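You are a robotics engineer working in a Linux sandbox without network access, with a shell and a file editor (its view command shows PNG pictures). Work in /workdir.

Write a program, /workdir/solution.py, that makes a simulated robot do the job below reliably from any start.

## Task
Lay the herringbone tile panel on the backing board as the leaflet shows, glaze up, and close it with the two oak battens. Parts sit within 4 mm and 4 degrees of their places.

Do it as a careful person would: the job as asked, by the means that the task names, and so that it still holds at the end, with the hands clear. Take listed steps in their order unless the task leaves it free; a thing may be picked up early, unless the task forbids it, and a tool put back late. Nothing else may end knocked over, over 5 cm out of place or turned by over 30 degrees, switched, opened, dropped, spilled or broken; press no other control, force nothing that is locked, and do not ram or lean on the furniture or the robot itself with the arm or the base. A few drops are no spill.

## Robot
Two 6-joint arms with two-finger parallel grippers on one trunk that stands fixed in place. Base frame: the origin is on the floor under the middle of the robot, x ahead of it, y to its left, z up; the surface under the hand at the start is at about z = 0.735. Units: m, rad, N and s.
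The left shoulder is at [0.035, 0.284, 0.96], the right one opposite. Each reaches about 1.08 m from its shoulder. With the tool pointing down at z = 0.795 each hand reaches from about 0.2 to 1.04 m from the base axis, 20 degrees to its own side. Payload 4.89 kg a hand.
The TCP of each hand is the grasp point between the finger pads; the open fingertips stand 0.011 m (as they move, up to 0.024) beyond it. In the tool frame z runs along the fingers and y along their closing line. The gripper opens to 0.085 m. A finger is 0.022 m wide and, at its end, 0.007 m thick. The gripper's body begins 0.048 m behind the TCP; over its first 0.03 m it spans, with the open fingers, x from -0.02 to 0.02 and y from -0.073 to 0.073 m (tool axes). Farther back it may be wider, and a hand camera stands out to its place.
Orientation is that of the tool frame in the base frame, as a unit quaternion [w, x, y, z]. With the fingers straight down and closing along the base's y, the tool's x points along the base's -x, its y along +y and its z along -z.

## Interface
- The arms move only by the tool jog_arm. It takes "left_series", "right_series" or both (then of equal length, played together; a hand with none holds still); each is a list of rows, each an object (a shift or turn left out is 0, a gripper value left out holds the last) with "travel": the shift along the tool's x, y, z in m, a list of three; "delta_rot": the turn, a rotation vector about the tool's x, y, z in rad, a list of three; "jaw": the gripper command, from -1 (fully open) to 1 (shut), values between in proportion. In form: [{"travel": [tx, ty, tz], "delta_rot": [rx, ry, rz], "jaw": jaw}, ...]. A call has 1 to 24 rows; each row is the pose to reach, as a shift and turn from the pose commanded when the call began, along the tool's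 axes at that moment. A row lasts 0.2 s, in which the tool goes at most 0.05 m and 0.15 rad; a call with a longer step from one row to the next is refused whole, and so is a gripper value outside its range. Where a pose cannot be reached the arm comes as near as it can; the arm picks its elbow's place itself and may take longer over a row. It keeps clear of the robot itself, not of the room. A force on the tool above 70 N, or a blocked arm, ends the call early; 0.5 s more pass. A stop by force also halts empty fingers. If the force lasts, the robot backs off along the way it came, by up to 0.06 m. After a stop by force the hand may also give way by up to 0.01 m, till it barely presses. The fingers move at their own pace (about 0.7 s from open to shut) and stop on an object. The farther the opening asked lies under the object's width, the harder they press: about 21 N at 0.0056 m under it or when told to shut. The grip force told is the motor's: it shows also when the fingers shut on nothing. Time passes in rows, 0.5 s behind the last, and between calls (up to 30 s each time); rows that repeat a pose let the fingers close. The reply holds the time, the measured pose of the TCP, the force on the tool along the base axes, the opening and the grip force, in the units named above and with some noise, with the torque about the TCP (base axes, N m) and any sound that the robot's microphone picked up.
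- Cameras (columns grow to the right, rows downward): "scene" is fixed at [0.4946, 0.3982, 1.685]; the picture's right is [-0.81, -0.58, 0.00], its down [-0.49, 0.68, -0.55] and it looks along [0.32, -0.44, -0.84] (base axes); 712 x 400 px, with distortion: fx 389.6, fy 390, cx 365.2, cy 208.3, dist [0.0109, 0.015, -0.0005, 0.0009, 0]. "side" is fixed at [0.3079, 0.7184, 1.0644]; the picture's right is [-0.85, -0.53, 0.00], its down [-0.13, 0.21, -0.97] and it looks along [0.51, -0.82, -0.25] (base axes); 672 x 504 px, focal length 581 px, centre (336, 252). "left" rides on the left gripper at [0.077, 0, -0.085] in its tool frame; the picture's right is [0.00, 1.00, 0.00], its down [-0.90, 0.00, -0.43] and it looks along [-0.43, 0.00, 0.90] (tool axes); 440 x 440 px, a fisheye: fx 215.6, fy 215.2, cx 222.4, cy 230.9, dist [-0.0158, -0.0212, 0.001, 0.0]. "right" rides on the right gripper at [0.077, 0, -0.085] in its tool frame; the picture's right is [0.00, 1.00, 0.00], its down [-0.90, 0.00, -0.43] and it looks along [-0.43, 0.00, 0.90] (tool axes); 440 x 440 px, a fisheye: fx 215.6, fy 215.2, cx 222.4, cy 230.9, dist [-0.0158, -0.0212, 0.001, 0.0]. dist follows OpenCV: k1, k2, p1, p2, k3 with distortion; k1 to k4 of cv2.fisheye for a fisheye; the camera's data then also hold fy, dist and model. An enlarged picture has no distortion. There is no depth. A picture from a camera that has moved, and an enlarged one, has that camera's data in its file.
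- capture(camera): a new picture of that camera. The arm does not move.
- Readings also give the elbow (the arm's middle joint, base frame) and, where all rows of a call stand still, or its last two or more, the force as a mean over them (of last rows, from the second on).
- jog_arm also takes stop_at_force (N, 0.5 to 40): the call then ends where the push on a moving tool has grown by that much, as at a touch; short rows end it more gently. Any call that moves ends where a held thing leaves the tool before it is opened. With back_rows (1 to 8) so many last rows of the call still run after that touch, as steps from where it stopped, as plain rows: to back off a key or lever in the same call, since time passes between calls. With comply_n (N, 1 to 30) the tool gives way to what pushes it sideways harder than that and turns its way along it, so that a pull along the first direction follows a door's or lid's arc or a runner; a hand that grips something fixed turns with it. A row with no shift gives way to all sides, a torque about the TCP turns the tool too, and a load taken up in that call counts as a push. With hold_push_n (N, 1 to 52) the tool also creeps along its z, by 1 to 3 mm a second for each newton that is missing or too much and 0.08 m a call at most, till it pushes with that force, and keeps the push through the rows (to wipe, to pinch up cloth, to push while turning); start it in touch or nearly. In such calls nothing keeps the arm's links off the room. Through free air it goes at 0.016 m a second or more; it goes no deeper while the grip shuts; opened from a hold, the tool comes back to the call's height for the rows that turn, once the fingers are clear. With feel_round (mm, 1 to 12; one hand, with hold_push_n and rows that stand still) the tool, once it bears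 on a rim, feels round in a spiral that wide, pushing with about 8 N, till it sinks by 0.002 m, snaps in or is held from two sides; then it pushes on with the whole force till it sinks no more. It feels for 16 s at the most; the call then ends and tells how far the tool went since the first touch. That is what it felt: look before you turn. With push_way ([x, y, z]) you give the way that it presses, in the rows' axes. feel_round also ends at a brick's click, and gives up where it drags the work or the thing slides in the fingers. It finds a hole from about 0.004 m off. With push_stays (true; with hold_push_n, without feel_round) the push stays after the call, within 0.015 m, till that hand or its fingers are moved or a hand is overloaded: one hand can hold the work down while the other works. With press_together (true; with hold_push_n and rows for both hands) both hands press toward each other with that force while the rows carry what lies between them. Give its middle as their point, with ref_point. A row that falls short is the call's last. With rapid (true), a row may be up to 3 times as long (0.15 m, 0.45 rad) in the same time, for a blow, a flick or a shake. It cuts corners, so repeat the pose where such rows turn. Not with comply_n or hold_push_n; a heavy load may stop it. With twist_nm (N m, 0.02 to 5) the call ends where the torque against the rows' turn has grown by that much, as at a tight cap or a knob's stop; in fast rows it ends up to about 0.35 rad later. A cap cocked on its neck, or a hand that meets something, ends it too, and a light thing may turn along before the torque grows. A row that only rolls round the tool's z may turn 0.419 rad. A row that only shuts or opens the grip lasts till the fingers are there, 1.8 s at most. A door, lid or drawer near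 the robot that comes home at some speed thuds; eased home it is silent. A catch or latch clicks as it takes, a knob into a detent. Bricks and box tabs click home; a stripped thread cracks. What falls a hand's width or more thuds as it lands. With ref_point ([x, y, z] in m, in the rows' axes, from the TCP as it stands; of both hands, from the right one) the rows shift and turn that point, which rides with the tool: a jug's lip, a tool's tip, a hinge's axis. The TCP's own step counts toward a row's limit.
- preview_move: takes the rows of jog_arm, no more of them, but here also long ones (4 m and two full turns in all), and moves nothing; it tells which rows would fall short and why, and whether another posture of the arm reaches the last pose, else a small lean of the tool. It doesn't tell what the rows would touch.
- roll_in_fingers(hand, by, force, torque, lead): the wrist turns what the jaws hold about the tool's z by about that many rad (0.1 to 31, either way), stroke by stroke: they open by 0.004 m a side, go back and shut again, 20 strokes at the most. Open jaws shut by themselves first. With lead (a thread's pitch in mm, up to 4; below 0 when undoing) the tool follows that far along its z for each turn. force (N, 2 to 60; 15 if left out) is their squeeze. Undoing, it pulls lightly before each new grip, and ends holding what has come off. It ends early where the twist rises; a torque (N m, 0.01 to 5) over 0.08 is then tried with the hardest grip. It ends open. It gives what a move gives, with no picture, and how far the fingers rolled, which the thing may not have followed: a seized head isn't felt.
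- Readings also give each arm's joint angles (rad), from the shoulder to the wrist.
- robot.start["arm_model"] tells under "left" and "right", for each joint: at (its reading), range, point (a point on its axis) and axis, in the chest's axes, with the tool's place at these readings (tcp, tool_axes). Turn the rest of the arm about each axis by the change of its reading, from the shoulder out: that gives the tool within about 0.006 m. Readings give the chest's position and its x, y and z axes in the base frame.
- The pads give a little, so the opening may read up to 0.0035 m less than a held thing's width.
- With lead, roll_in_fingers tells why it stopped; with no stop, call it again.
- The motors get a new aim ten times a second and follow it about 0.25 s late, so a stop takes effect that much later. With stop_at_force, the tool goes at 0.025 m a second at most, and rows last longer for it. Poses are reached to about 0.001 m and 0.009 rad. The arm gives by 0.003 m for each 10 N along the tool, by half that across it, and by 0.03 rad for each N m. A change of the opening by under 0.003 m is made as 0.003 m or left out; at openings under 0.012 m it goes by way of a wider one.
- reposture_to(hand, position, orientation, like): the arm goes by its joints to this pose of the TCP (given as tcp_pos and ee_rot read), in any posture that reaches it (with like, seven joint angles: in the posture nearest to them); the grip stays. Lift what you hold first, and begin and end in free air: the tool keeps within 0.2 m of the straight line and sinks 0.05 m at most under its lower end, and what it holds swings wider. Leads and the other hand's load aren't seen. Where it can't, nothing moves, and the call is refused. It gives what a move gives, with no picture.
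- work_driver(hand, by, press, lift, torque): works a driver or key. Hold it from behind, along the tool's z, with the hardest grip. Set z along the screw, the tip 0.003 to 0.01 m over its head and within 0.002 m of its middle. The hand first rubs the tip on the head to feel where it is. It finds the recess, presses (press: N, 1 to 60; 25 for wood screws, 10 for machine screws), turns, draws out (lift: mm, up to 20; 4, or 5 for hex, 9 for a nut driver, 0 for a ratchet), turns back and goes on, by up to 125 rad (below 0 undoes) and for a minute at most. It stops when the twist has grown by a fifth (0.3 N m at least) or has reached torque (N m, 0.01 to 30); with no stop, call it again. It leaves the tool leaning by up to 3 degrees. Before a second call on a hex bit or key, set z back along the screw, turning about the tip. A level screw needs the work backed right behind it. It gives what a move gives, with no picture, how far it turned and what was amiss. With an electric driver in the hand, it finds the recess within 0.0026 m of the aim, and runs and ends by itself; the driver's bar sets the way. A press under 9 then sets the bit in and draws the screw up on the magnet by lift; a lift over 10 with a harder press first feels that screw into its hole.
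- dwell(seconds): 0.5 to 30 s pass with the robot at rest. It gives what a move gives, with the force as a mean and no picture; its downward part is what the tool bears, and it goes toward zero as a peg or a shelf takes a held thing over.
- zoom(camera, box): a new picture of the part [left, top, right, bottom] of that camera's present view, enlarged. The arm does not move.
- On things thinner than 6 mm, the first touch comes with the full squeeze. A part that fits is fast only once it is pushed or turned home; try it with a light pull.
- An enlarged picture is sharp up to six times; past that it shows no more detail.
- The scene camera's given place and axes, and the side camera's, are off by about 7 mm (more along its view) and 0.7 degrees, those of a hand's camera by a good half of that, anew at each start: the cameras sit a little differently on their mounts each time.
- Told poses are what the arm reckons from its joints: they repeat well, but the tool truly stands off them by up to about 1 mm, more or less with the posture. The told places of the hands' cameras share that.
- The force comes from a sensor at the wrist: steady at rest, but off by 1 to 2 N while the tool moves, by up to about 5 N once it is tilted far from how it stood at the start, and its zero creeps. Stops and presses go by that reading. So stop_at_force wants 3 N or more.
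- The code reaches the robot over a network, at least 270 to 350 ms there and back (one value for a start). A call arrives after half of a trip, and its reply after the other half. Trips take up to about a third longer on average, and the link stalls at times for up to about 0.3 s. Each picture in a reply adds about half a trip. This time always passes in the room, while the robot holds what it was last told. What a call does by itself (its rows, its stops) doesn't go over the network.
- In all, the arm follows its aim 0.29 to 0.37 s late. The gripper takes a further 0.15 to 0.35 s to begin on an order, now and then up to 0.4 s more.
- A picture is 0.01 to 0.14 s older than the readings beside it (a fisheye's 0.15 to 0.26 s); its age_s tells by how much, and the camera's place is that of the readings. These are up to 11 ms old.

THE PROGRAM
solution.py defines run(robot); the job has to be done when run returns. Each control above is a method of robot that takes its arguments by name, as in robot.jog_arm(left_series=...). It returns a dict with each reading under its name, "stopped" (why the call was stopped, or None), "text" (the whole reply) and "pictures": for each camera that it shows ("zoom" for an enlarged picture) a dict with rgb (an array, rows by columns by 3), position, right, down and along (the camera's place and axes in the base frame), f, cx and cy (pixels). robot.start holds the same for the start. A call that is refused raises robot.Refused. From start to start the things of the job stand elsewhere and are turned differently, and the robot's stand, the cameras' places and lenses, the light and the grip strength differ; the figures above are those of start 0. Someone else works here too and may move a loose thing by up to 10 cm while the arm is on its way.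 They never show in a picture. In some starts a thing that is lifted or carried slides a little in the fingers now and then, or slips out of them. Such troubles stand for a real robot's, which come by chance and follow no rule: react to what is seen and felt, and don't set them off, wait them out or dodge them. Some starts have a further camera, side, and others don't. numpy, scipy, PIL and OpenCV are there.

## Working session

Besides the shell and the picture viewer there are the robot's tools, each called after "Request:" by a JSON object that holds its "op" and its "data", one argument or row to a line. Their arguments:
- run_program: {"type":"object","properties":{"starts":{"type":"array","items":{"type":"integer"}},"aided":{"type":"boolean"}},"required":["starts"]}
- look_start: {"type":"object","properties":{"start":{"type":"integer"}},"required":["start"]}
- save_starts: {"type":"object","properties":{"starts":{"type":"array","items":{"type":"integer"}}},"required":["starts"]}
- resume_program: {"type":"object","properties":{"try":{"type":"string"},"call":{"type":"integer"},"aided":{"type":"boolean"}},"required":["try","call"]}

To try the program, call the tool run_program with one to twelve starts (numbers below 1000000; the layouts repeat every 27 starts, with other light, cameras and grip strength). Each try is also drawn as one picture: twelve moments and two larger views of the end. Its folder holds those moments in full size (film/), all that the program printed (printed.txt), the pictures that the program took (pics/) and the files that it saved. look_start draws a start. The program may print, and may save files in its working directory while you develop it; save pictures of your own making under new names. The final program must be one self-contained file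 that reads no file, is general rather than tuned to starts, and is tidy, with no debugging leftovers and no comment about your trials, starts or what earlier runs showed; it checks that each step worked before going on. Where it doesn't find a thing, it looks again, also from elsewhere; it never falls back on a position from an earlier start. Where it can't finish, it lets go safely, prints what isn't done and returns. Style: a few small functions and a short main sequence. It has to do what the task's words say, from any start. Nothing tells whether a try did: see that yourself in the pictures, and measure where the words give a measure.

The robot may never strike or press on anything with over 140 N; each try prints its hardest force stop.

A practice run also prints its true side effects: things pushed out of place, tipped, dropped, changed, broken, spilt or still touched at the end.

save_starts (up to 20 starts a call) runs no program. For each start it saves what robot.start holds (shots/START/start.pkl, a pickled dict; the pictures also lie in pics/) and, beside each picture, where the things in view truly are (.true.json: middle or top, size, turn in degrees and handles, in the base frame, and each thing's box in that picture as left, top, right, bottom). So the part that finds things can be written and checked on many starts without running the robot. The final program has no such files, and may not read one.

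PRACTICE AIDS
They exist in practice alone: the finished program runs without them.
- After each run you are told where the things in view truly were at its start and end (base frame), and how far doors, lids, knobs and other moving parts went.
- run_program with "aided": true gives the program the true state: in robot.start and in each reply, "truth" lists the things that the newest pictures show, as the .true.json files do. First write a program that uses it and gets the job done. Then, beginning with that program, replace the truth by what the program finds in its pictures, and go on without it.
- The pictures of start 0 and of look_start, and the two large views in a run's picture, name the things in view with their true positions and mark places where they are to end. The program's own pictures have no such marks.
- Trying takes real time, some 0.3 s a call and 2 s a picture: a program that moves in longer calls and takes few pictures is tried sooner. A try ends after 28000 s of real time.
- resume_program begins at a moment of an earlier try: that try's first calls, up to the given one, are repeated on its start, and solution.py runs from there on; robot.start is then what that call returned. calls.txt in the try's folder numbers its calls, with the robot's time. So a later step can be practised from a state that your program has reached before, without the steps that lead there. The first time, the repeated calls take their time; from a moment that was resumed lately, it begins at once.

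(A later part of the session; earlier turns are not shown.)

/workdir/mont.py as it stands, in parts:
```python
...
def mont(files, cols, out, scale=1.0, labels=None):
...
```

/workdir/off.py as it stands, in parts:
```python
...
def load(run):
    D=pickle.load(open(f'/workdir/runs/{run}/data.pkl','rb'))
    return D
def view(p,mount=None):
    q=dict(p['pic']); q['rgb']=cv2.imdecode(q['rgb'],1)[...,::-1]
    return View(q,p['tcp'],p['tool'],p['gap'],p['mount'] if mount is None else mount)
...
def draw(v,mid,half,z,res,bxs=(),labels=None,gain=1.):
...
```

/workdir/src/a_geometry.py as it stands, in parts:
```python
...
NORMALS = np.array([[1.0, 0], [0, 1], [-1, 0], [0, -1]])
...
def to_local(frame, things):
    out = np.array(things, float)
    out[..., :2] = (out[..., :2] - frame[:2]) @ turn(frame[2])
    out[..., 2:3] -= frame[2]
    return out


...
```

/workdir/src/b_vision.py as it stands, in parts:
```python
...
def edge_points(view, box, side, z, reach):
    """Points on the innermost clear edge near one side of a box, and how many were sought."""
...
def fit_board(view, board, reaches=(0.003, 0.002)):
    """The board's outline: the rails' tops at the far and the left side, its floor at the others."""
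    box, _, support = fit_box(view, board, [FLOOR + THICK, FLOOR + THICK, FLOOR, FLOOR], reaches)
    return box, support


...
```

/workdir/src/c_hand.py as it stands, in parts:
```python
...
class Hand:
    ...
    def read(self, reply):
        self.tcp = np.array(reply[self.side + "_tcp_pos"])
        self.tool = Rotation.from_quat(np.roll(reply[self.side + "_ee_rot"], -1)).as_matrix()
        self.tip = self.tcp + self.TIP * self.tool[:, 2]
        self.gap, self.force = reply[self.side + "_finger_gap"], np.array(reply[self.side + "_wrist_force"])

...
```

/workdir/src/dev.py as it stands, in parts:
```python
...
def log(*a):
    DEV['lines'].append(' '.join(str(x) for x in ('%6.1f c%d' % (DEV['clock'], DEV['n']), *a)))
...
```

View /workdir/runs/011_start1/film.png

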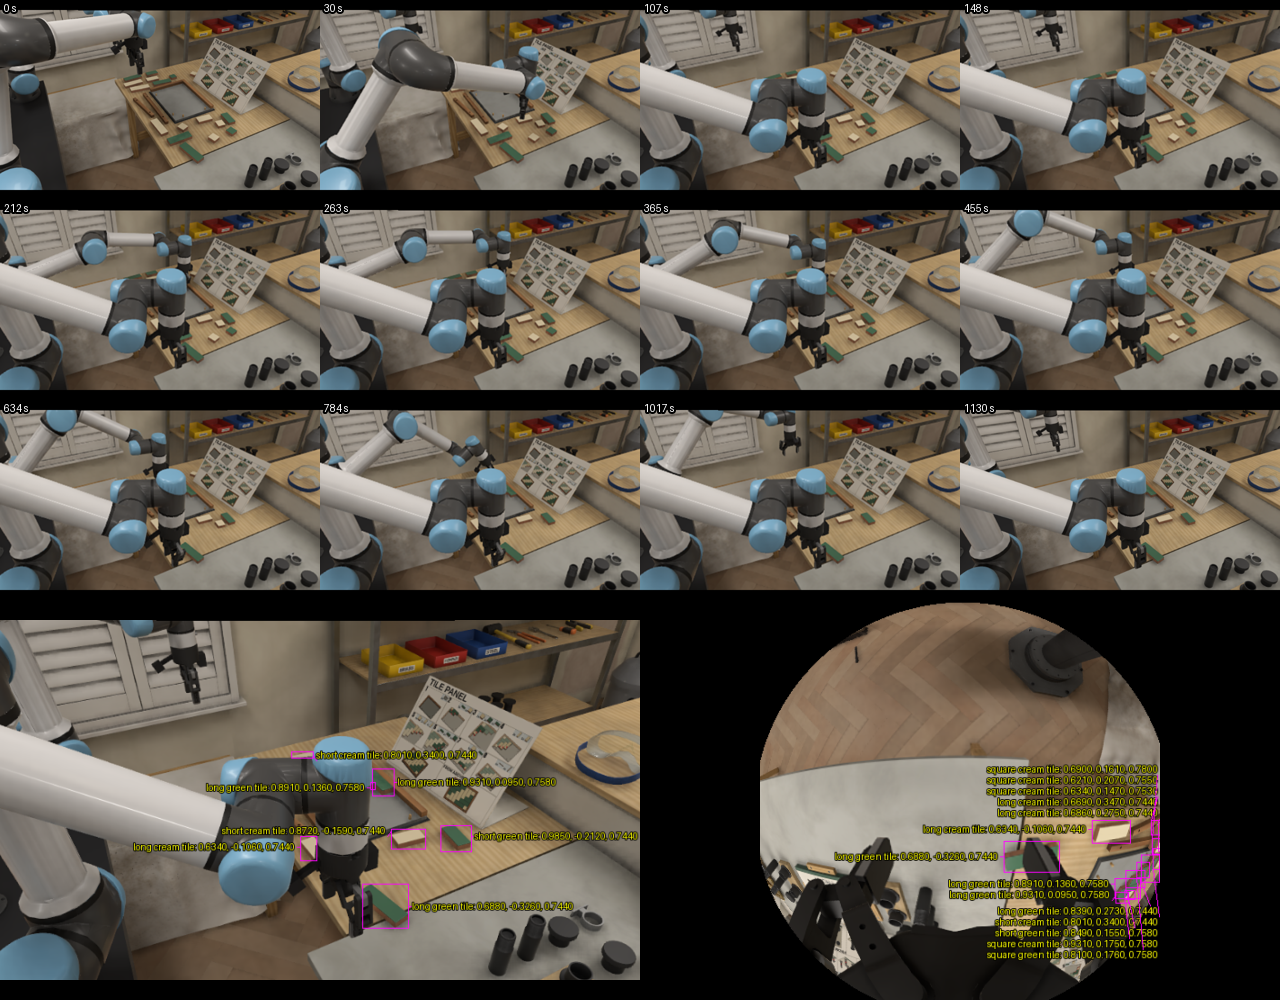

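```bash
cd /workdir; grep -n "mv r" runs/011_start1/log.txt | sed -n 7,30p | cut -c1-190; echo; grep -B3 -A2 RESYNC runs/011_start0/log.txt | head -40 | cut -c1-190
```

```text
14:  23.2 c14    mv r [ 775.6 -228.7  863.6] err [0.2 0.2 0.6] yaw 2.60 lean 0.00 gap 0.085 0.0852 f [0.4 0.1 0.2] q3 1.30 
16:  29.5 c16    mv r [ 790.9 -243.7  863.5] err [-4.5  5.2  0.5] yaw -1.60 lean 0.00 gap 0.085 0.0852 f [-0.1  0.   0.2] q3 1.25 
17:  31.9 c17    mv r [ 795.7 -249.   862.8] err [ 0.2 -0.2 -0.2] yaw -1.60 lean 0.00 gap 0.085 0.0852 f [0.1 0.1 0.1] q3 1.24 
21:  55.0 c19    mv r [ 499.9 -479.7  949.5] err [-0.1  0.3 -0.5] yaw 0.00 lean 0.00 gap None 0.0852 f [ 0.3  0.3 -0.2] q3 2.09 
40: 110.8 c36    mv r [830.2 -74.8 913.6] err [0.1 0.5 0.6] yaw 0.00 lean 0.00 gap 0.085 0.0852 f [-0.3 -0.6  0.2] q3 0.71 
42: 114.7 c38    mv r [ 760.4 -354.3  913.1] err [0.3 1.1 0.1] yaw 0.00 lean 0.00 gap 0.085 0.0852 f [-0.3  0.   0.1] q3 1.38 
44: 118.1 c40    mv r [ 919.6 -355.1  912.9] err [-0.5  0.3 -0.1] yaw 0.00 lean 0.00 gap 0.085 0.0852 f [ 0.2 -0.3 -0.1] q3 0.58 
46: 120.3 c42    mv r [1015.6 -377.3  906.2] err [-0.3  0.  -0.6] yaw 0.00 lean 0.28 gap 0.085 0.0852 f [ 0.6 -1.2 -0.3] q3 0.45 
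48: 124.6 c44    mv r [ 859.8 -325.8  863.3] err [-0.3 -0.4  0.3] yaw 1.60 lean 0.00 gap 0.085 0.0852 f [-0.3 -0.1  0.2] q3 1.01 
50: 127.7 c46    mv r [ 819.5 -305.2  863.3] err [-0.6  0.2  0.3] yaw 2.60 lean 0.00 gap 0.085 0.0852 f [-0.2  0.   0.1] q3 1.19 
52: 134.0 c48    mv r [ 835.3 -321.1  863.3] err [-4.8  4.2  0.3] yaw -1.60 lean 0.00 gap 0.085 0.0852 f [-0.3  0.2  0.6] q3 1.13 
53: 136.5 c49    mv r [ 840.  -325.5  863.4] err [-0.1 -0.2  0.4] yaw -1.60 lean 0.00 gap 0.085 0.0852 f [-0.2  0.2  0. ] q3 1.11 
55: 147.8 c51    mv r [ 500.7 -479.9  949.7] err [ 0.7  0.1 -0.3] yaw 0.00 lean 0.00 gap None 0.0852 f [ 0.3 -0.2  0.6] q3 2.09 
309: 503.4 c241    mv r [ 936.6 -298.1  834.5] err [1.1 1.4 1.5] yaw 0.22 lean 0.00 gap 0.085 0.0852 f [0.1 0.4 0.1] q3 0.55 
312: 505.6 c243    mv r [ 936.8 -298.2  788.9] err [1.4 1.2 1.9] yaw 0.23 lean 0.00 gap 0.0552 0.0552 f [-0.1  0.   0.1] q3 0.61 
313: 510.8 c244    mv r [ 936.7 -298.3  738.8] err [1.3 1.1 1.8] yaw 0.23 lean 0.00 gap None 0.0552 f [0.  0.1 0.3] q3 0.64 
314: 513.1 c245    mv r [ 936.7 -298.3  738.8] err [1.3 1.1 1.8] yaw 0.23 lean 0.00 gap 0 0.0393 f [-0.2  0.3  0.3] q3 0.64 
315: 514.4 c246    mv r [ 936.9 -298.6  789. ] err [1.5 0.8 2. ] yaw 0.23 lean 0.00 gap None 0.0393 f [ 0.3  0.8 -0.7] q3 0.61 
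316: 517.4 c247    mv r [ 750.5 -149.8  787.8] err [0.5 0.2 0.8] yaw 1.57 lean 0.00 gap None 0.0393 f [ 0.   0.1 -0.6] q3 1.36 
319: 519.1 c249    mv r [ 751.4 -148.9  787.9] err [1.4 0.2 0.9] yaw 1.57 lean 0.00 gap None 0.0393 f [ 0.3  0.3 -0.3] q3 1.36 
320: 524.5 c250    mv r [ 751.  -148.3  739.1] err [1.  0.8 6.1] yaw 1.57 lean 0.00 gap None 0.0393 f [0.6 0.4 0.4] q3 1.38 touch
321: 526.0 c251    mv r [ 751.  -148.2  739. ] err [ 1.   0.9 -0.1] yaw 1.57 lean 0.00 gap 0.044199999999999996 0.0444 f [0.6 0.4 0.4] q3 1.38 
322: 527.4 c252    mv r [ 751.3 -148.4  787. ] err [1.3 0.7 0. ] yaw 1.57 lean 0.00 gap None 0.0444 f [ 0.3  0.1 -0.3] q3 1.36 
324: 530.9 c253    mv r [ 500.6 -479.8  948.3] err [ 0.6  0.2 -1.7] yaw 0.00 lean 0.00 gap None 0.0444 f [0.3 0.1 0.3] q3 2.09 

 734.6 c364 PLACE 8 ('cream', 6)
 734.6 c364 CARRY right ('cream', 6) [679.1 196.8  70.7] -> [ 846.  -108.4    1.8] 0.749
 737.7 c365    mv r [674.3 197.5 831.5] err [-4.8  0.6 -1.5] yaw 0.07 lean 0.00 gap 0.085 0.0851 f [-0.1  0.  -0.2] q3 0.65 
 737.7 c365 RESYNC [-0.  0. -0.]
 737.7 c366    pic 78
 737.7 c366 found ('cream', 6) [ 0.3 -0.4]
--
 802.9 c403 PLACE 9 ('cream', 6)
 802.9 c403 CARRY left ('cream', 6) [818.5 121.6  15.6] -> [770. 120.   0.] 0.735
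 808.2 c404    mv r [ 505.2 -481.2  952.3] err [ 5.2 -1.2  2.3] yaw 0.00 lean 0.00 gap None 0.0851 f [-0.4  0.5 -0.7] q3 2.07 
 808.2 c404 RESYNC [ 0. -0.  0.]
 811.9 c405    mv l [818.7 121.4 833. ] err [ 0.3 -0.2  0. ] yaw 0.02 lean 0.00 gap 0.085 0.0851 f [ 0.1 -0.1 -0.1] q3 1.00 
 811.9 c406    pic 84
--
 834.9 c416 CARRY right ('cream', 6) [770. 120.   0.] -> [ 886.2 -147.6    1. ] 0.749
 838.5 c417    mv l [499.2 480.3 948.7] err [-0.8  0.3 -1.3] yaw 0.00 lean 0.00 gap None 0.0441 f [-0.3 -0.5  0.1] q3 2.09 
 842.9 c418    mv r [765.7 121.7 829.6] err [-4.3  1.7 -3.4] yaw 0.00 lean 0.00 gap 0.085 0.0851 f [-0.2  0.4  0.2] q3 0.48 
 842.9 c418 RESYNC [-0.  0. -0.]
 842.9 c419    pic 86
 842.9 c419 found ('cream', 6) [1.9 0.8]
--
 959.6 c487 PLACE 11 ('cream', 2)
 959.6 c487 CARRY right ('cream', 2) [ 927.4 -432.7 1310.3] -> [ 919.2 -217.1 1571. ] 0.749
 962.7 c488    mv r [ 932.7 -433.6  834.7] err [ 5.3 -0.9  1.7] yaw -0.26 lean 0.00 gap 0.085 0.0851 f [-0.7 -0.3 -0.4] q3 0.64 
 962.7 c488 RESYNC [ 0. -0.  0.]
 962.7 c489    pic 97
 962.7 c489 found ('cream', 2) [-0.1  0.6]
--
 998.4 c505    mv r [ 912.3 -220.3  767.1] err [-3.2  0.1  1.9] yaw 0.23 lean 0.00 gap None 0.0 f [-1.3 -0.3  4. ] q3 0.69 
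1000.2 c506    mv r [ 928.  -213.4  766.9] err [-4.1 -0.2  1.7] yaw 0.24 lean 0.00 gap None 0.0 f [-3.2 -1.8  4.7] q3 0.55 
1001.4 c507    mv r [ 928.2 -213.3  766.9] err [-4.8 -0.4  1.7] yaw 0.24 lean 0.00 gap None 0.0 f [-2.9 -1.6  4.3] q3 0.55 
1001.4 c507 RESYNC [-0. -0.  0.]
1002.7 c508    mv r [ 929.6 -212.   794.6] err [ 1.3  1.2 -2.4] yaw 0.24 lean 0.00 gap None 0.0 f [-0.9  0.2 -0.4] q3 0.50 
1004.7 c509    mv r [ 922.  -214.8  859.9] err [ 1.2  1.1 -2.5] yaw 0.23 lean 0.10 gap 0.085 0.0851 f [-0.6 -0.2 -0.7] q3 0.71 
--
1007.4 c511    mv r [ 791.6 -144.4  910.8] err [ 0.1 -0.2 -2.2] yaw 0.00 lean 0.00 gap 0.085 0.0851 f [-0.4 -0.5 -0.6] q3 1.06 
1007.4 c512    pic 101
1010.6 c513    mv r [ 726.8 -426.4  912.7] err [ 5.3 -2.2 -0.3] yaw 0.00 lean 0.00 gap 0.085 0.0851 f [-1.   0.1 -0.3] q3 1.51 
1010.6 c513 RESYNC [ 0. -0. -0.]
1010.6 c514    pic 102
```

```bash
cd /workdir; cat > t9.py <<'E'
from off import *
import re
ims=[];lab=[]
for run in sys.argv[1:]:
    D=load(run); L=open(f'runs/{run}/log.txt').read().split('\n'); 
    for i,l in enumerate(L):
        if ' held ' in l:
            n=int([x for x in L[i-3:i] if '   pic' in x][-1].split()[-1]); p=D['pics'][n]; v=view(p)
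            ims.append(cv2.imdecode(p['pic']['rgb'],1)[40:400,40:400]); lab.append(str(n)+l[l.index('held')+4:][:28])
sel=[0,1,3,4,7,8,9,10,11,12]
mont([ims[i] for i in sel],5,'v/a.png',1,[lab[i] for i in sel])
E
python t9.py 011_start0
```

```text
(no output)
```

View /workdir/v/a.png

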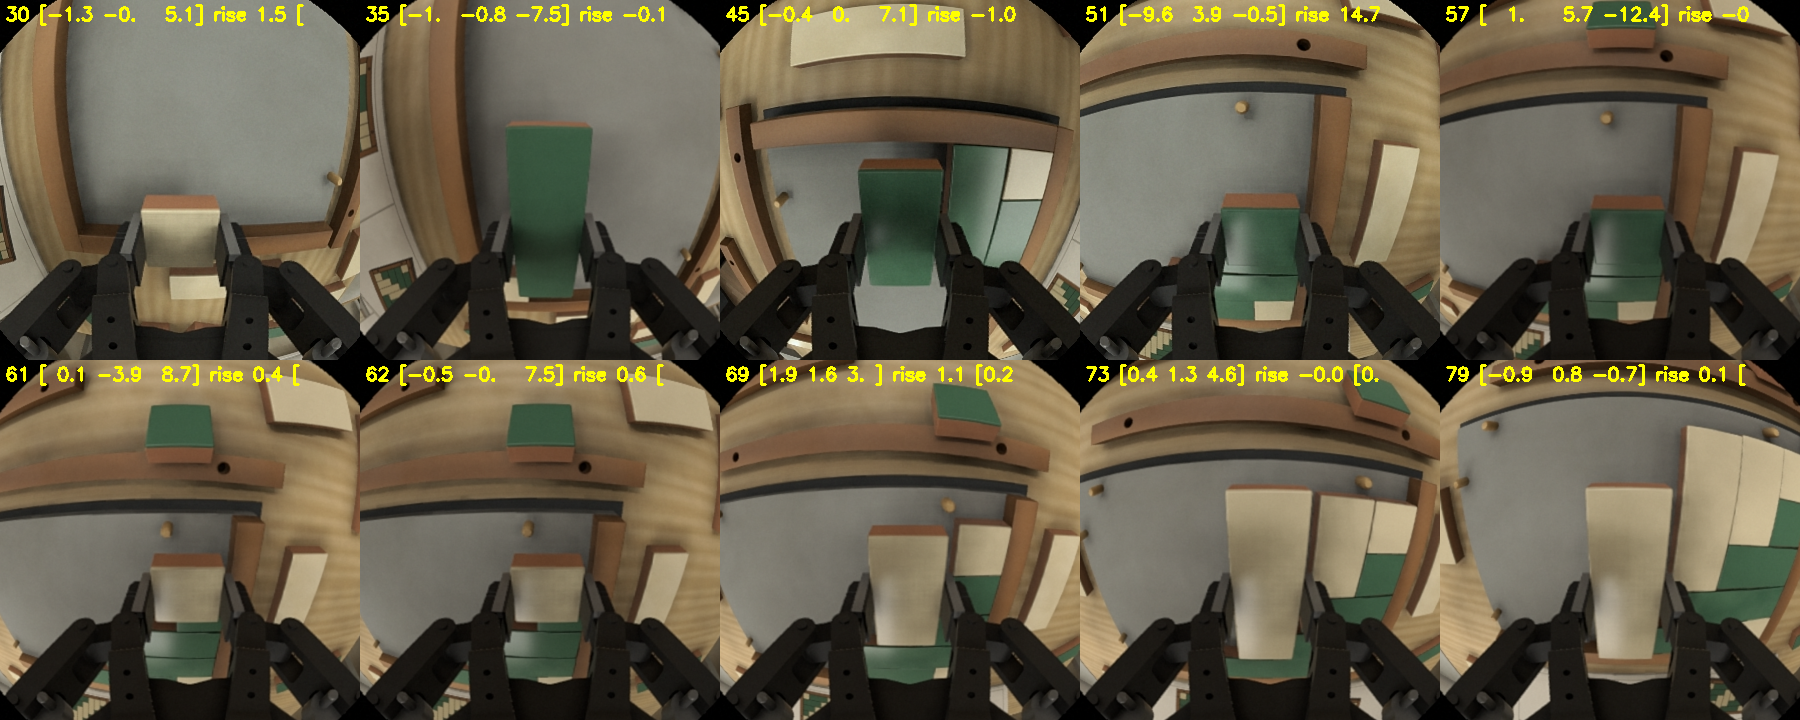

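```bash
cd /workdir; cat > t10.py <<'E'
from off import *
D=load('011_start0'); b=np.r_[.85,-.095,0,.24,.32]; ims=[]
for n in (38,48,59,72,83,90):
    p=D['pics'][n]; v=view(p); bb,s=fit_board(v,b); res=.0007; half=.2
    im=draw(v,b,half,.767,res)
    for side,z in enumerate([.767,.767,.749,.749]):
        r,_=edge_points(v,b,side,z,.004); xy=v.eye[:2]+r[:,:2]*((.767-v.eye[2])/r[:,2])[:,None]
        for q in xy: cv2.circle(im,tuple(np.int32((b[:2]+half-q)[::-1]/res).tolist()),2,(0,0,255),-1)
        print(n,p['side'],side,(((to_local(b,v.eye[:2]+r[:,:2])*NORMALS[side]).sum(1)-b[3+side%2]/2)*1000)[::2])
    ims.append(im)
mont(ims,3,'v/a.png')
E
python t10.py; sed -n '/396.4 c174 OFF/,/410.1 c183 OFF/p' runs/011_start0/log.txt | cut -c1-170
```

```text
38 right 0 [2.2 2.3 2.5]
38 right 1 [1.1 1.1 1.1 1.9 1.6]
38 right 2 [-0.8 -0.8 -0.9 -1. ]
38 right 3 [-0.3 -0.5  0.  -0.2 -0.4]
48 left 0 [0.9 1.  0.3]
48 left 1 [0.6 0.4 0.3 0.4 0.4 0.3 0.3 0.3 0.2]
48 left 2 [4.  0.7 0.6 0.7 0.7 0.7 0.6 0.5 0.5 0.7]
48 left 3 [2.9 2.3 2.5 2.3 2.7]
59 right 0 [2.9 2.5]
59 right 1 [ 0.9  0.5  0.4  0.5  0.3  0.2 -0.   0.2]
59 right 2 [ 0.2 -0.8 -0.9 -0.9 -0.9 -1.  -1.  -1.1 -1.2]
59 right 3 [-0.2 -0.1  0.3 -0.4]
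72 right 0 []
72 right 1 []
72 right 2 [-0.8 -0.8 -0.9 -1.2 -0.4 -0.6 -1.2]
72 right 3 [-1.2 -1.2 -0.9 -1.1 -1.1 -0.9]
83 right 0 [2.2 2.4]
83 right 1 [1.4 0.6 1.5]
83 right 2 [ 3.7 -0.8 -1.  -1.  -1.1 -1.  -1.1 -1.1 -1.2 -1.2]
83 right 3 [-1.3 -1.4 -4.2 -1.3 -1.3 -1.2 -1.2 -1.3 -4.3  0.4]
90 right 0 [2.  1.  1.5]
90 right 1 [1.  1.  1.5 1.5 1.5 1.5 1.7 1.7]
90 right 2 [ 2.3 -1.1 -1.  -1.  -1.1 -1.1 -1.1 -1.1 -1.2 -1.2]
90 right 3 [-0.8 -0.7 -0.7 -0.5 -0.6 -0.6 -0.6 -0.5 -0.7  2.1]
 396.4 c174 OFF ('green', 4) [-12.6  -5.3  -4.3] truth-seen [-0.1  0.2] tilt 0
 398.9 c175    mv l [837.5   0.5 785.3] err [0.5 0.7 0.3] yaw -0.50 lean 0.00 gap 0 0.0 f [-0.1 -0.2  0.1] q3 0.63 
 401.8 c176    mv l [837.7   0.6 766.6] err [0.7 0.8 4.6] yaw -0.50 lean 0.00 gap None 0.0 f [ 0.3 -0.2  0.7] q3 0.65 touch
 403.0 c177    mv l [837.7   0.6 766.6] err [0.7 0.8 1. ] yaw -0.50 lean 0.00 gap None 0.0 f [-0.5 -0.1  2.3] q3 0.64 
 404.1 c178    mv l [837.7   0.6 766.6] err [0.7 0.8 2. ] yaw -0.50 lean 0.00 gap None 0.0 f [-0.7  0.1  4.5] q3 0.64 
 405.7 c179    mv l [850.8   6.  766.6] err [ 0.2 -0.1  2. ] yaw -0.49 lean 0.00 gap None 0.0 f [-2.  -0.3  4.1] q3 0.57 
 406.9 c180    mv l [851.2   6.4 766.6] err [ 0.1 -0.7  2. ] yaw -0.49 lean 0.00 gap None 0.0 f [-1.  -2.3  3.8] q3 0.57 
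 408.1 c181    mv l [852.1   7.6 797.6] err [1.  0.6 0.6] yaw -0.49 lean 0.00 gap None 0.0 f [-0.1 -0.3 -0.2] q3 0.54 
 410.1 c182    mv l [841.4  11.8 862.7] err [0.6 1.2 0.3] yaw -0.48 lean 0.10 gap 0.085 0.0851 f [-0.2 -0.3  0.1] q3 0.75 
 410.1 c183    pic 47
 410.1 c183 board [849.7 -94.9   1. ] [0.1 0.9 0.9 0. ] part moved [ -1.1  -1.1 -29.8] [1. 1. 1. 1.] ['green']
 410.1 c183 OFF ('green', 4) [ -0.1  -0.6 -30.2] truth-seen [0.5 0.5] tilt 0
```

View /workdir/v/a.png

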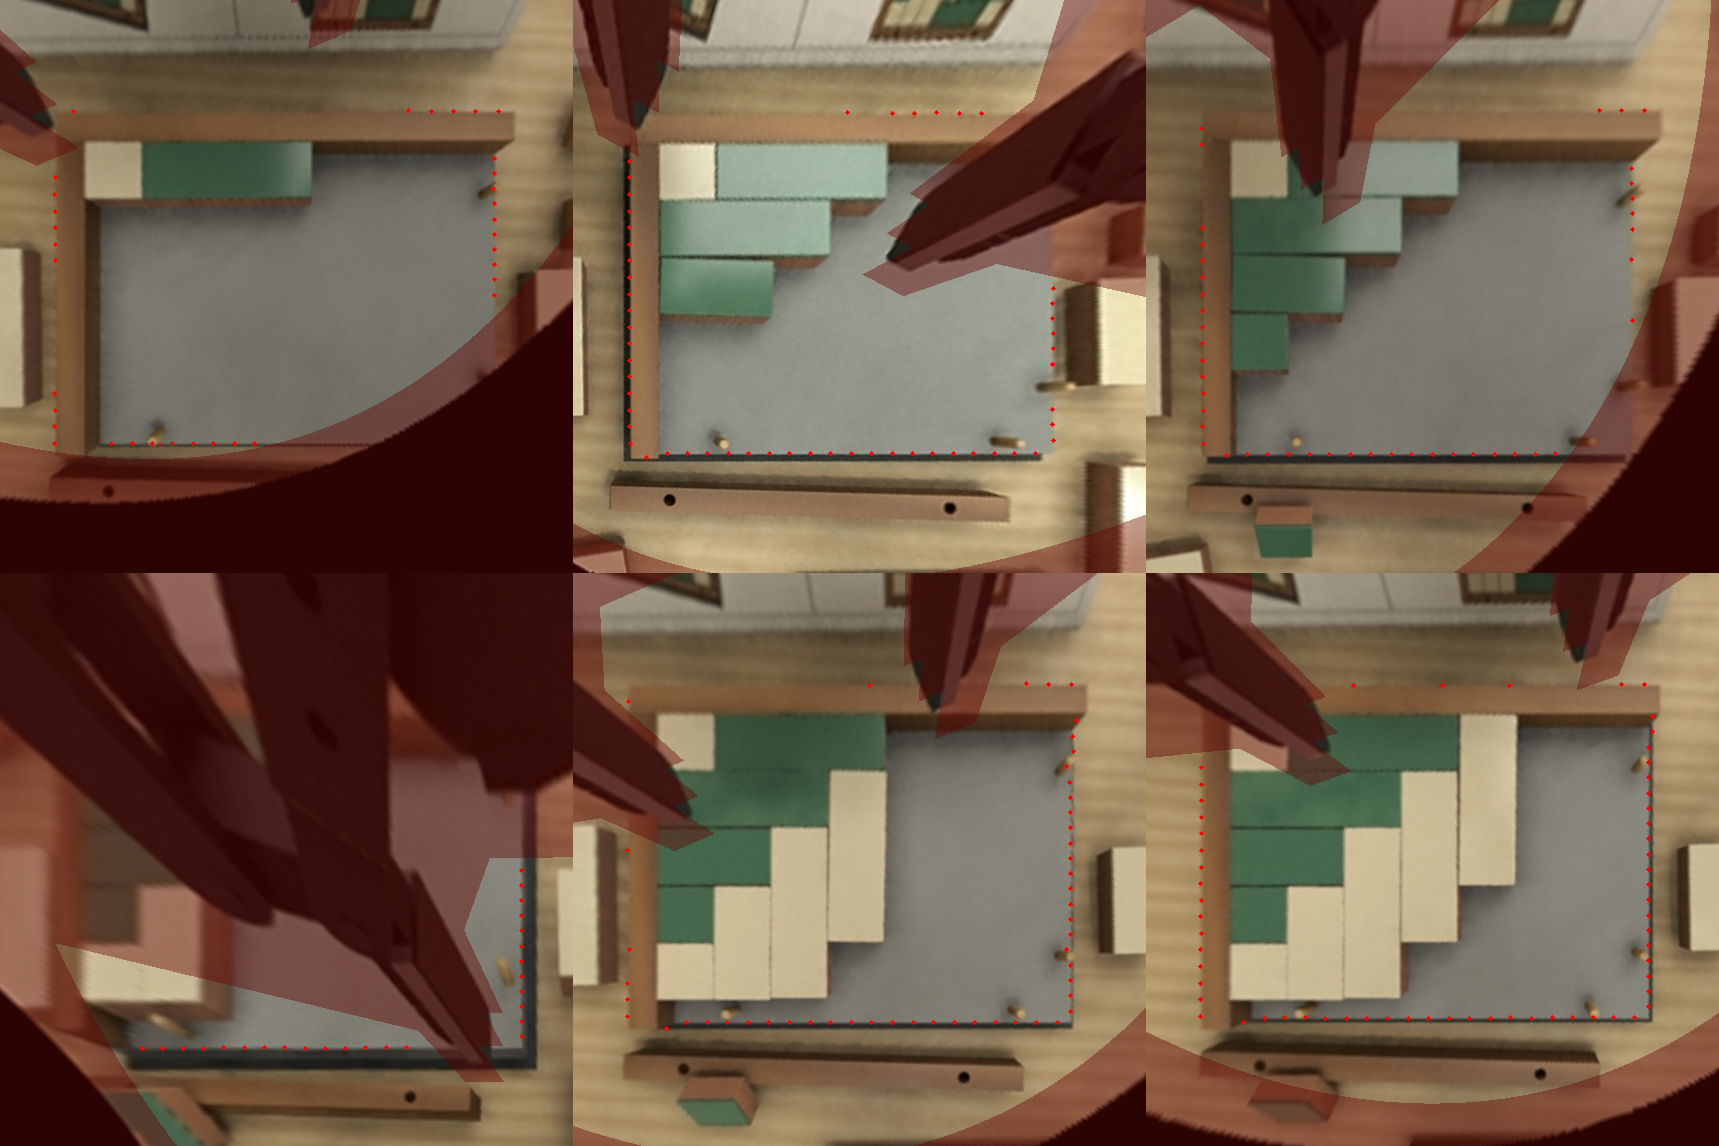

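```bash
cd /workdir; cat > slides.py <<'E'
import re,sys,numpy as np
def nums(s): return [float(x) for x in re.findall(r'-?\d+\.?\d*',s)]
for run in sys.argv[1:]:
    L=open(f'runs/{run}/log.txt').read().split('\n'); prev=None; mv=[]
    for l in L:
        if 'PLACE' in l or 'MISHAP' in l: prev=None
        if '   mv' in l: mv.append(l)
        if ' OFF ' in l:
            k=l[l.index('('):l.index(')')+1]; o=nums(l[l.index(')'):])[:3]
            if prev:
                s=mv[-3]; print(k,prev,'->',o,s[s.index('yaw'):s.index('gap')],s[s.index(' f ['):s.index('q3')],'STOP' if 'touch' in s else '')
            prev=o; mv=[]
E
python slides.py 011_start0 011_start1; grep -A3 "cream', 2) .* -> \[ *7[67]" runs/011_start1/log.txt | head -5; grep "held\|MISHAP" runs/011_start1/log.txt | cut -c1-120 | sed -n 1,40p
```

```text
('cream', 2) [-61.4, -4.5, -3.0] -> [-5.1, -2.9, -0.3] yaw -0.46 lean 0.18   f [-1.8  0.3  3.3]  
('cream', 2) [-5.1, -2.9, -0.3] -> [0.4, -0.2, -1.7] yaw -0.43 lean 0.20   f [-0.1  0.  -0.1]  
('green', 6) [-36.0, -14.7, 13.3] -> [-4.2, -4.0, 66.6] yaw 0.38 lean 0.14   f [-2.6  0.   4.1]  
('green', 6) [-4.2, -4.0, 66.6] -> [0.5, 1.3, 2.5] yaw 0.33 lean 0.16   f [-1.7 -1.3  3.3]  
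('green', 6) [-18.6, -8.1, 6.1] -> [-0.4, -0.1, 12.8] yaw 0.45 lean 0.10   f [-0.2 -0.2 -0.2]  
('green', 6) [-0.4, -0.1, 12.8] -> [0.1, 0.3, 11.0] yaw 0.44 lean 0.10   f [-1.3 -1.2  3.2]  
('green', 4) [-12.6, -5.3, -4.3] -> [-0.1, -0.6, -30.2] yaw -0.49 lean 0.00   f [-1.  -2.3  3.8]  
('green', 4) [-0.1, -0.6, -30.2] -> [-0.0, -0.6, -27.6] yaw -0.45 lean 0.00   f [-1.5 -2.8  4.4]  
('green', 4) [-0.0, -0.6, -27.6] -> [0.2, -0.4, -25.6] yaw -0.46 lean 0.00   f [-2.  -1.8  3.2]  
('green', 2) [-7.3, -16.3, 20.2] -> [0.2, 1.3, -17.2] yaw 0.50 lean 0.00   f [-1.7 -2.   5.6]  
('cream', 2) [-4.0, -13.3, -1.9] -> [0.5, -0.6, -6.2] yaw 0.55 lean 0.00   f [-0.5 -0.8  2.4]  
('cream', 2) [0.5, -0.6, -6.2] -> [0.8, 1.0, -2.1] yaw 0.57 lean 0.00   f [-0.6 -2.3  4.9]  
('cream', 4) [-6.7, -15.1, 2.4] -> [0.3, 0.3, 6.8] yaw 0.49 lean 0.00   f [-0.7 -2.3  3.6]  
('cream', 6) [-7.6, -14.8, -3.5] -> [-0.1, -0.5, -34.5] yaw 0.44 lean 0.00   f [-0.1 -2.1  3.1]  
('cream', 6) [-0.1, -0.5, -34.5] -> [0.5, 0.0, -19.1] yaw 0.49 lean 0.00   f [-2.  -2.4  4.5]  
('cream', 6) [0.5, 0.0, -19.1] -> [1.3, 0.8, -10.2] yaw 0.47 lean 0.00   f [-1.3 -2.4  4.3]  
('cream', 6) [-2.7, -13.8, 3.8] -> [0.3, -1.1, -42.6] yaw 0.37 lean 0.00   f [-1.8 -2.4  4.6]  
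('cream', 6) [0.3, -1.1, -42.6] -> [0.7, -0.5, -27.7] yaw 0.43 lean 0.00   f [ 0.3 -1.4  2.6]  
('cream', 6) [0.7, -0.5, -27.7] -> [1.0, 0.2, -13.0] yaw 0.42 lean 0.00   f [ 0.5 -2.1  2.4]  
('cream', 6) [-3.1, -14.2, 1.4] -> [0.4, -0.1, -12.5] yaw 0.32 lean 0.00   f [-0.9 -2.7  3.3]  
('cream', 6) [0.4, -0.1, -12.5] -> [0.4, 0.3, -8.0] yaw 0.34 lean 0.00   f [-0.5 -0.4 -0.6]  
('cream', 4) [-2.4, -15.1, -4.0] -> [-0.2, -0.7, 22.1] yaw 0.27 lean 0.00   f [-2.4 -0.7  2.3]  
('cream', 4) [-0.2, -0.7, 22.1] -> [-0.7, -0.6, 21.6] yaw 0.26 lean 0.00   f [0.8 0.1 1.9]  STOP
('cream', 4) [-0.7, -0.6, 21.6] -> [0.1, -0.1, 9.1] yaw 0.26 lean 0.00   f [-3.4 -2.1  4.7]  
('cream', 2) [-15.6, -6.3, -10.4] -> [0.3, 0.3, 1.7] yaw 0.24 lean 0.00   f [-2.9 -1.6  4.3]  
('cream', 2) [-4.4, -18.2, 21.1] -> [-0.6, -1.4, -2.2] yaw -0.32 lean 0.00   f [ 0.6 -2.4  3.4]  
('cream', 2) [-0.6, -1.4, -2.2] -> [-0.6, -1.3, -3.2] yaw -0.27 lean 0.00   f [-2.  -2.6  5. ]  
('cream', 2) [-0.6, -1.3, -3.2] -> [-0.4, -1.1, -2.5] yaw -0.27 lean 0.00   f [-1.5 -2.8  4.9]  
('cream', 2) [-0.4, -1.1, -2.5] -> [-0.6, -0.6, -1.5] yaw -0.27 lean 0.00   f [-0.6 -1.7  3.6]  
('green', 6) [-30.7, -5.6, -11.2] -> [-5.4, -3.8, 81.5] yaw -0.36 lean 0.10   f [-1.8  0.5  5.1]  
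('green', 6) [-5.4, -3.8, 81.5] -> [-0.4, 0.2, -5.3] yaw -0.44 lean 0.10   f [-1.  -1.3  4.9]  
('green', 6) [-14.7, -4.9, 10.5] -> [-0.2, -0.4, -13.9] yaw -0.35 lean 0.00   f [ 0.3 -0.1  4.2]  
('green', 6) [-0.2, -0.4, -13.9] -> [0.4, 0.4, -14.3] yaw -0.32 lean 0.00   f [ 0.1 -1.5  4.1]  
('green', 4) [-13.6, -5.8, 1.1] -> [-0.1, 0.3, -1.9] yaw -0.34 lean 0.00   f [ 0.2 -0.4  0.1]  
('green', 2) [-6.9, -20.2, 12.4] -> [-0.5, -0.0, -0.8] yaw -0.36 lean 0.00   f [ 0.3 -1.7  2.1]  
 612.3 c291 CARRY left ('cream', 2) [ 720. -180.    0.] -> [767.1 163.3   0.1] 0.749
 615.6 c292    mv r [ 499.8 -478.7  948.4] err [-0.2  1.3 -1.6] yaw 0.00 lean 0.00 gap None 0.0444 f [ 0.5  0.5 -0.1] q3 2.09 
 620.3 c293    mv l [ 715.1 -181.9  829.4] err [-4.9 -1.9 -3.6] yaw 0.00 lean 0.00 gap 0.085 0.0852 f [ 0.6  0.  -0.1] q3 0.48 
 620.3 c293 RESYNC [-0. -0. -0.]
--
 204.2 c74 held [ -2.2   4.3 -10.4] rise 2.2 [0.8 0.  1.  0.6]
 285.1 c121 held [-1.1  1.2 11.6] rise -1.1 [0.  0.4 1.  0.4]
 307.7 c133 MISHAP the part is not where it should be
 358.9 c163 held [-1.2 -0.7  0.5] rise 1.2 [0.  0.4 1.  0.4]
 413.8 c193 held [-0.5  0.9 -0.3] rise 1.7 [0.2 0.2 1.  0.2]
 455.4 c216 held [-10.8   3.8  -6. ] rise 17.1 [0.8 0.2 1.  0.8]
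 462.4 c221 held [-10.7   3.3  -7.2] rise 16.8 [0.8 0.2 1.  0.6]
 469.3 c226 held [-10.4   6.6 -16.9] rise 17.3 [0.6 0.2 0.8 0.6]
 473.8 c228 MISHAP the part does not go down
 490.8 c237 MISHAP the part is not where it was
 517.4 c248 held [-0.9 -0.   2.3] rise -0.0 [1. 0. 1. 0.]
 551.4 c261 held [  2.8   3.8 -21.6] rise 0.3 [0.  0.  1.  0.6]
 562.3 c267 MISHAP the part is not where it should be
 602.3 c287 held [-1.9  5.  -8.9] rise 0.8 [0.8 0.  1.  0.8]
 633.7 c300 held [-3.1 -1.1  1.1] rise 2.5 [1.  0.2 1.  0. ]
 641.0 c305 held [-3.5  4.2 -3.4] rise 2.7 [0.8 0.  1.  0.4]
 647.8 c310 held [-3.5 -0.9 -4. ] rise 2.4 [1.  0.4 1.  0.2]
 652.4 c312 MISHAP the part does not go down
 666.2 c321 MISHAP the part is not where it was
 692.6 c332 held [-0.4  3.5 11.7] rise 0.8 [0.8 0.  1.  0.2]
 724.7 c345 held [-3.2 -1.  -0.4] rise 3.8 [1.  0.2 1.  0. ]
 731.7 c350 held [-3.  -1.1  0.7] rise 4.4 [1.  0.2 1.  0. ]
 738.7 c355 held [-3.2  0.  -6.1] rise 4.3 [1. 0. 1. 0.]
 743.3 c357 MISHAP the part does not go down
 756.9 c366 MISHAP the part is not where it was
 801.3 c387 held [ -4.4   4.4 -16.6] rise 2.5 [0.8 0.  1.  0.6]
 808.1 c392 held [ -4.8   4.1 -16.1] rise 2.0 [0.8 0.2 1.  0.6]
 814.9 c397 held [ -5.2  -0.3 -15.4] rise 2.3 [1.  0.2 1.  0.2]
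 819.6 c399 MISHAP the part does not go down
 833.6 c408 MISHAP the part is not where it was
 936.1 c444 MISHAP the part is not where it was
```

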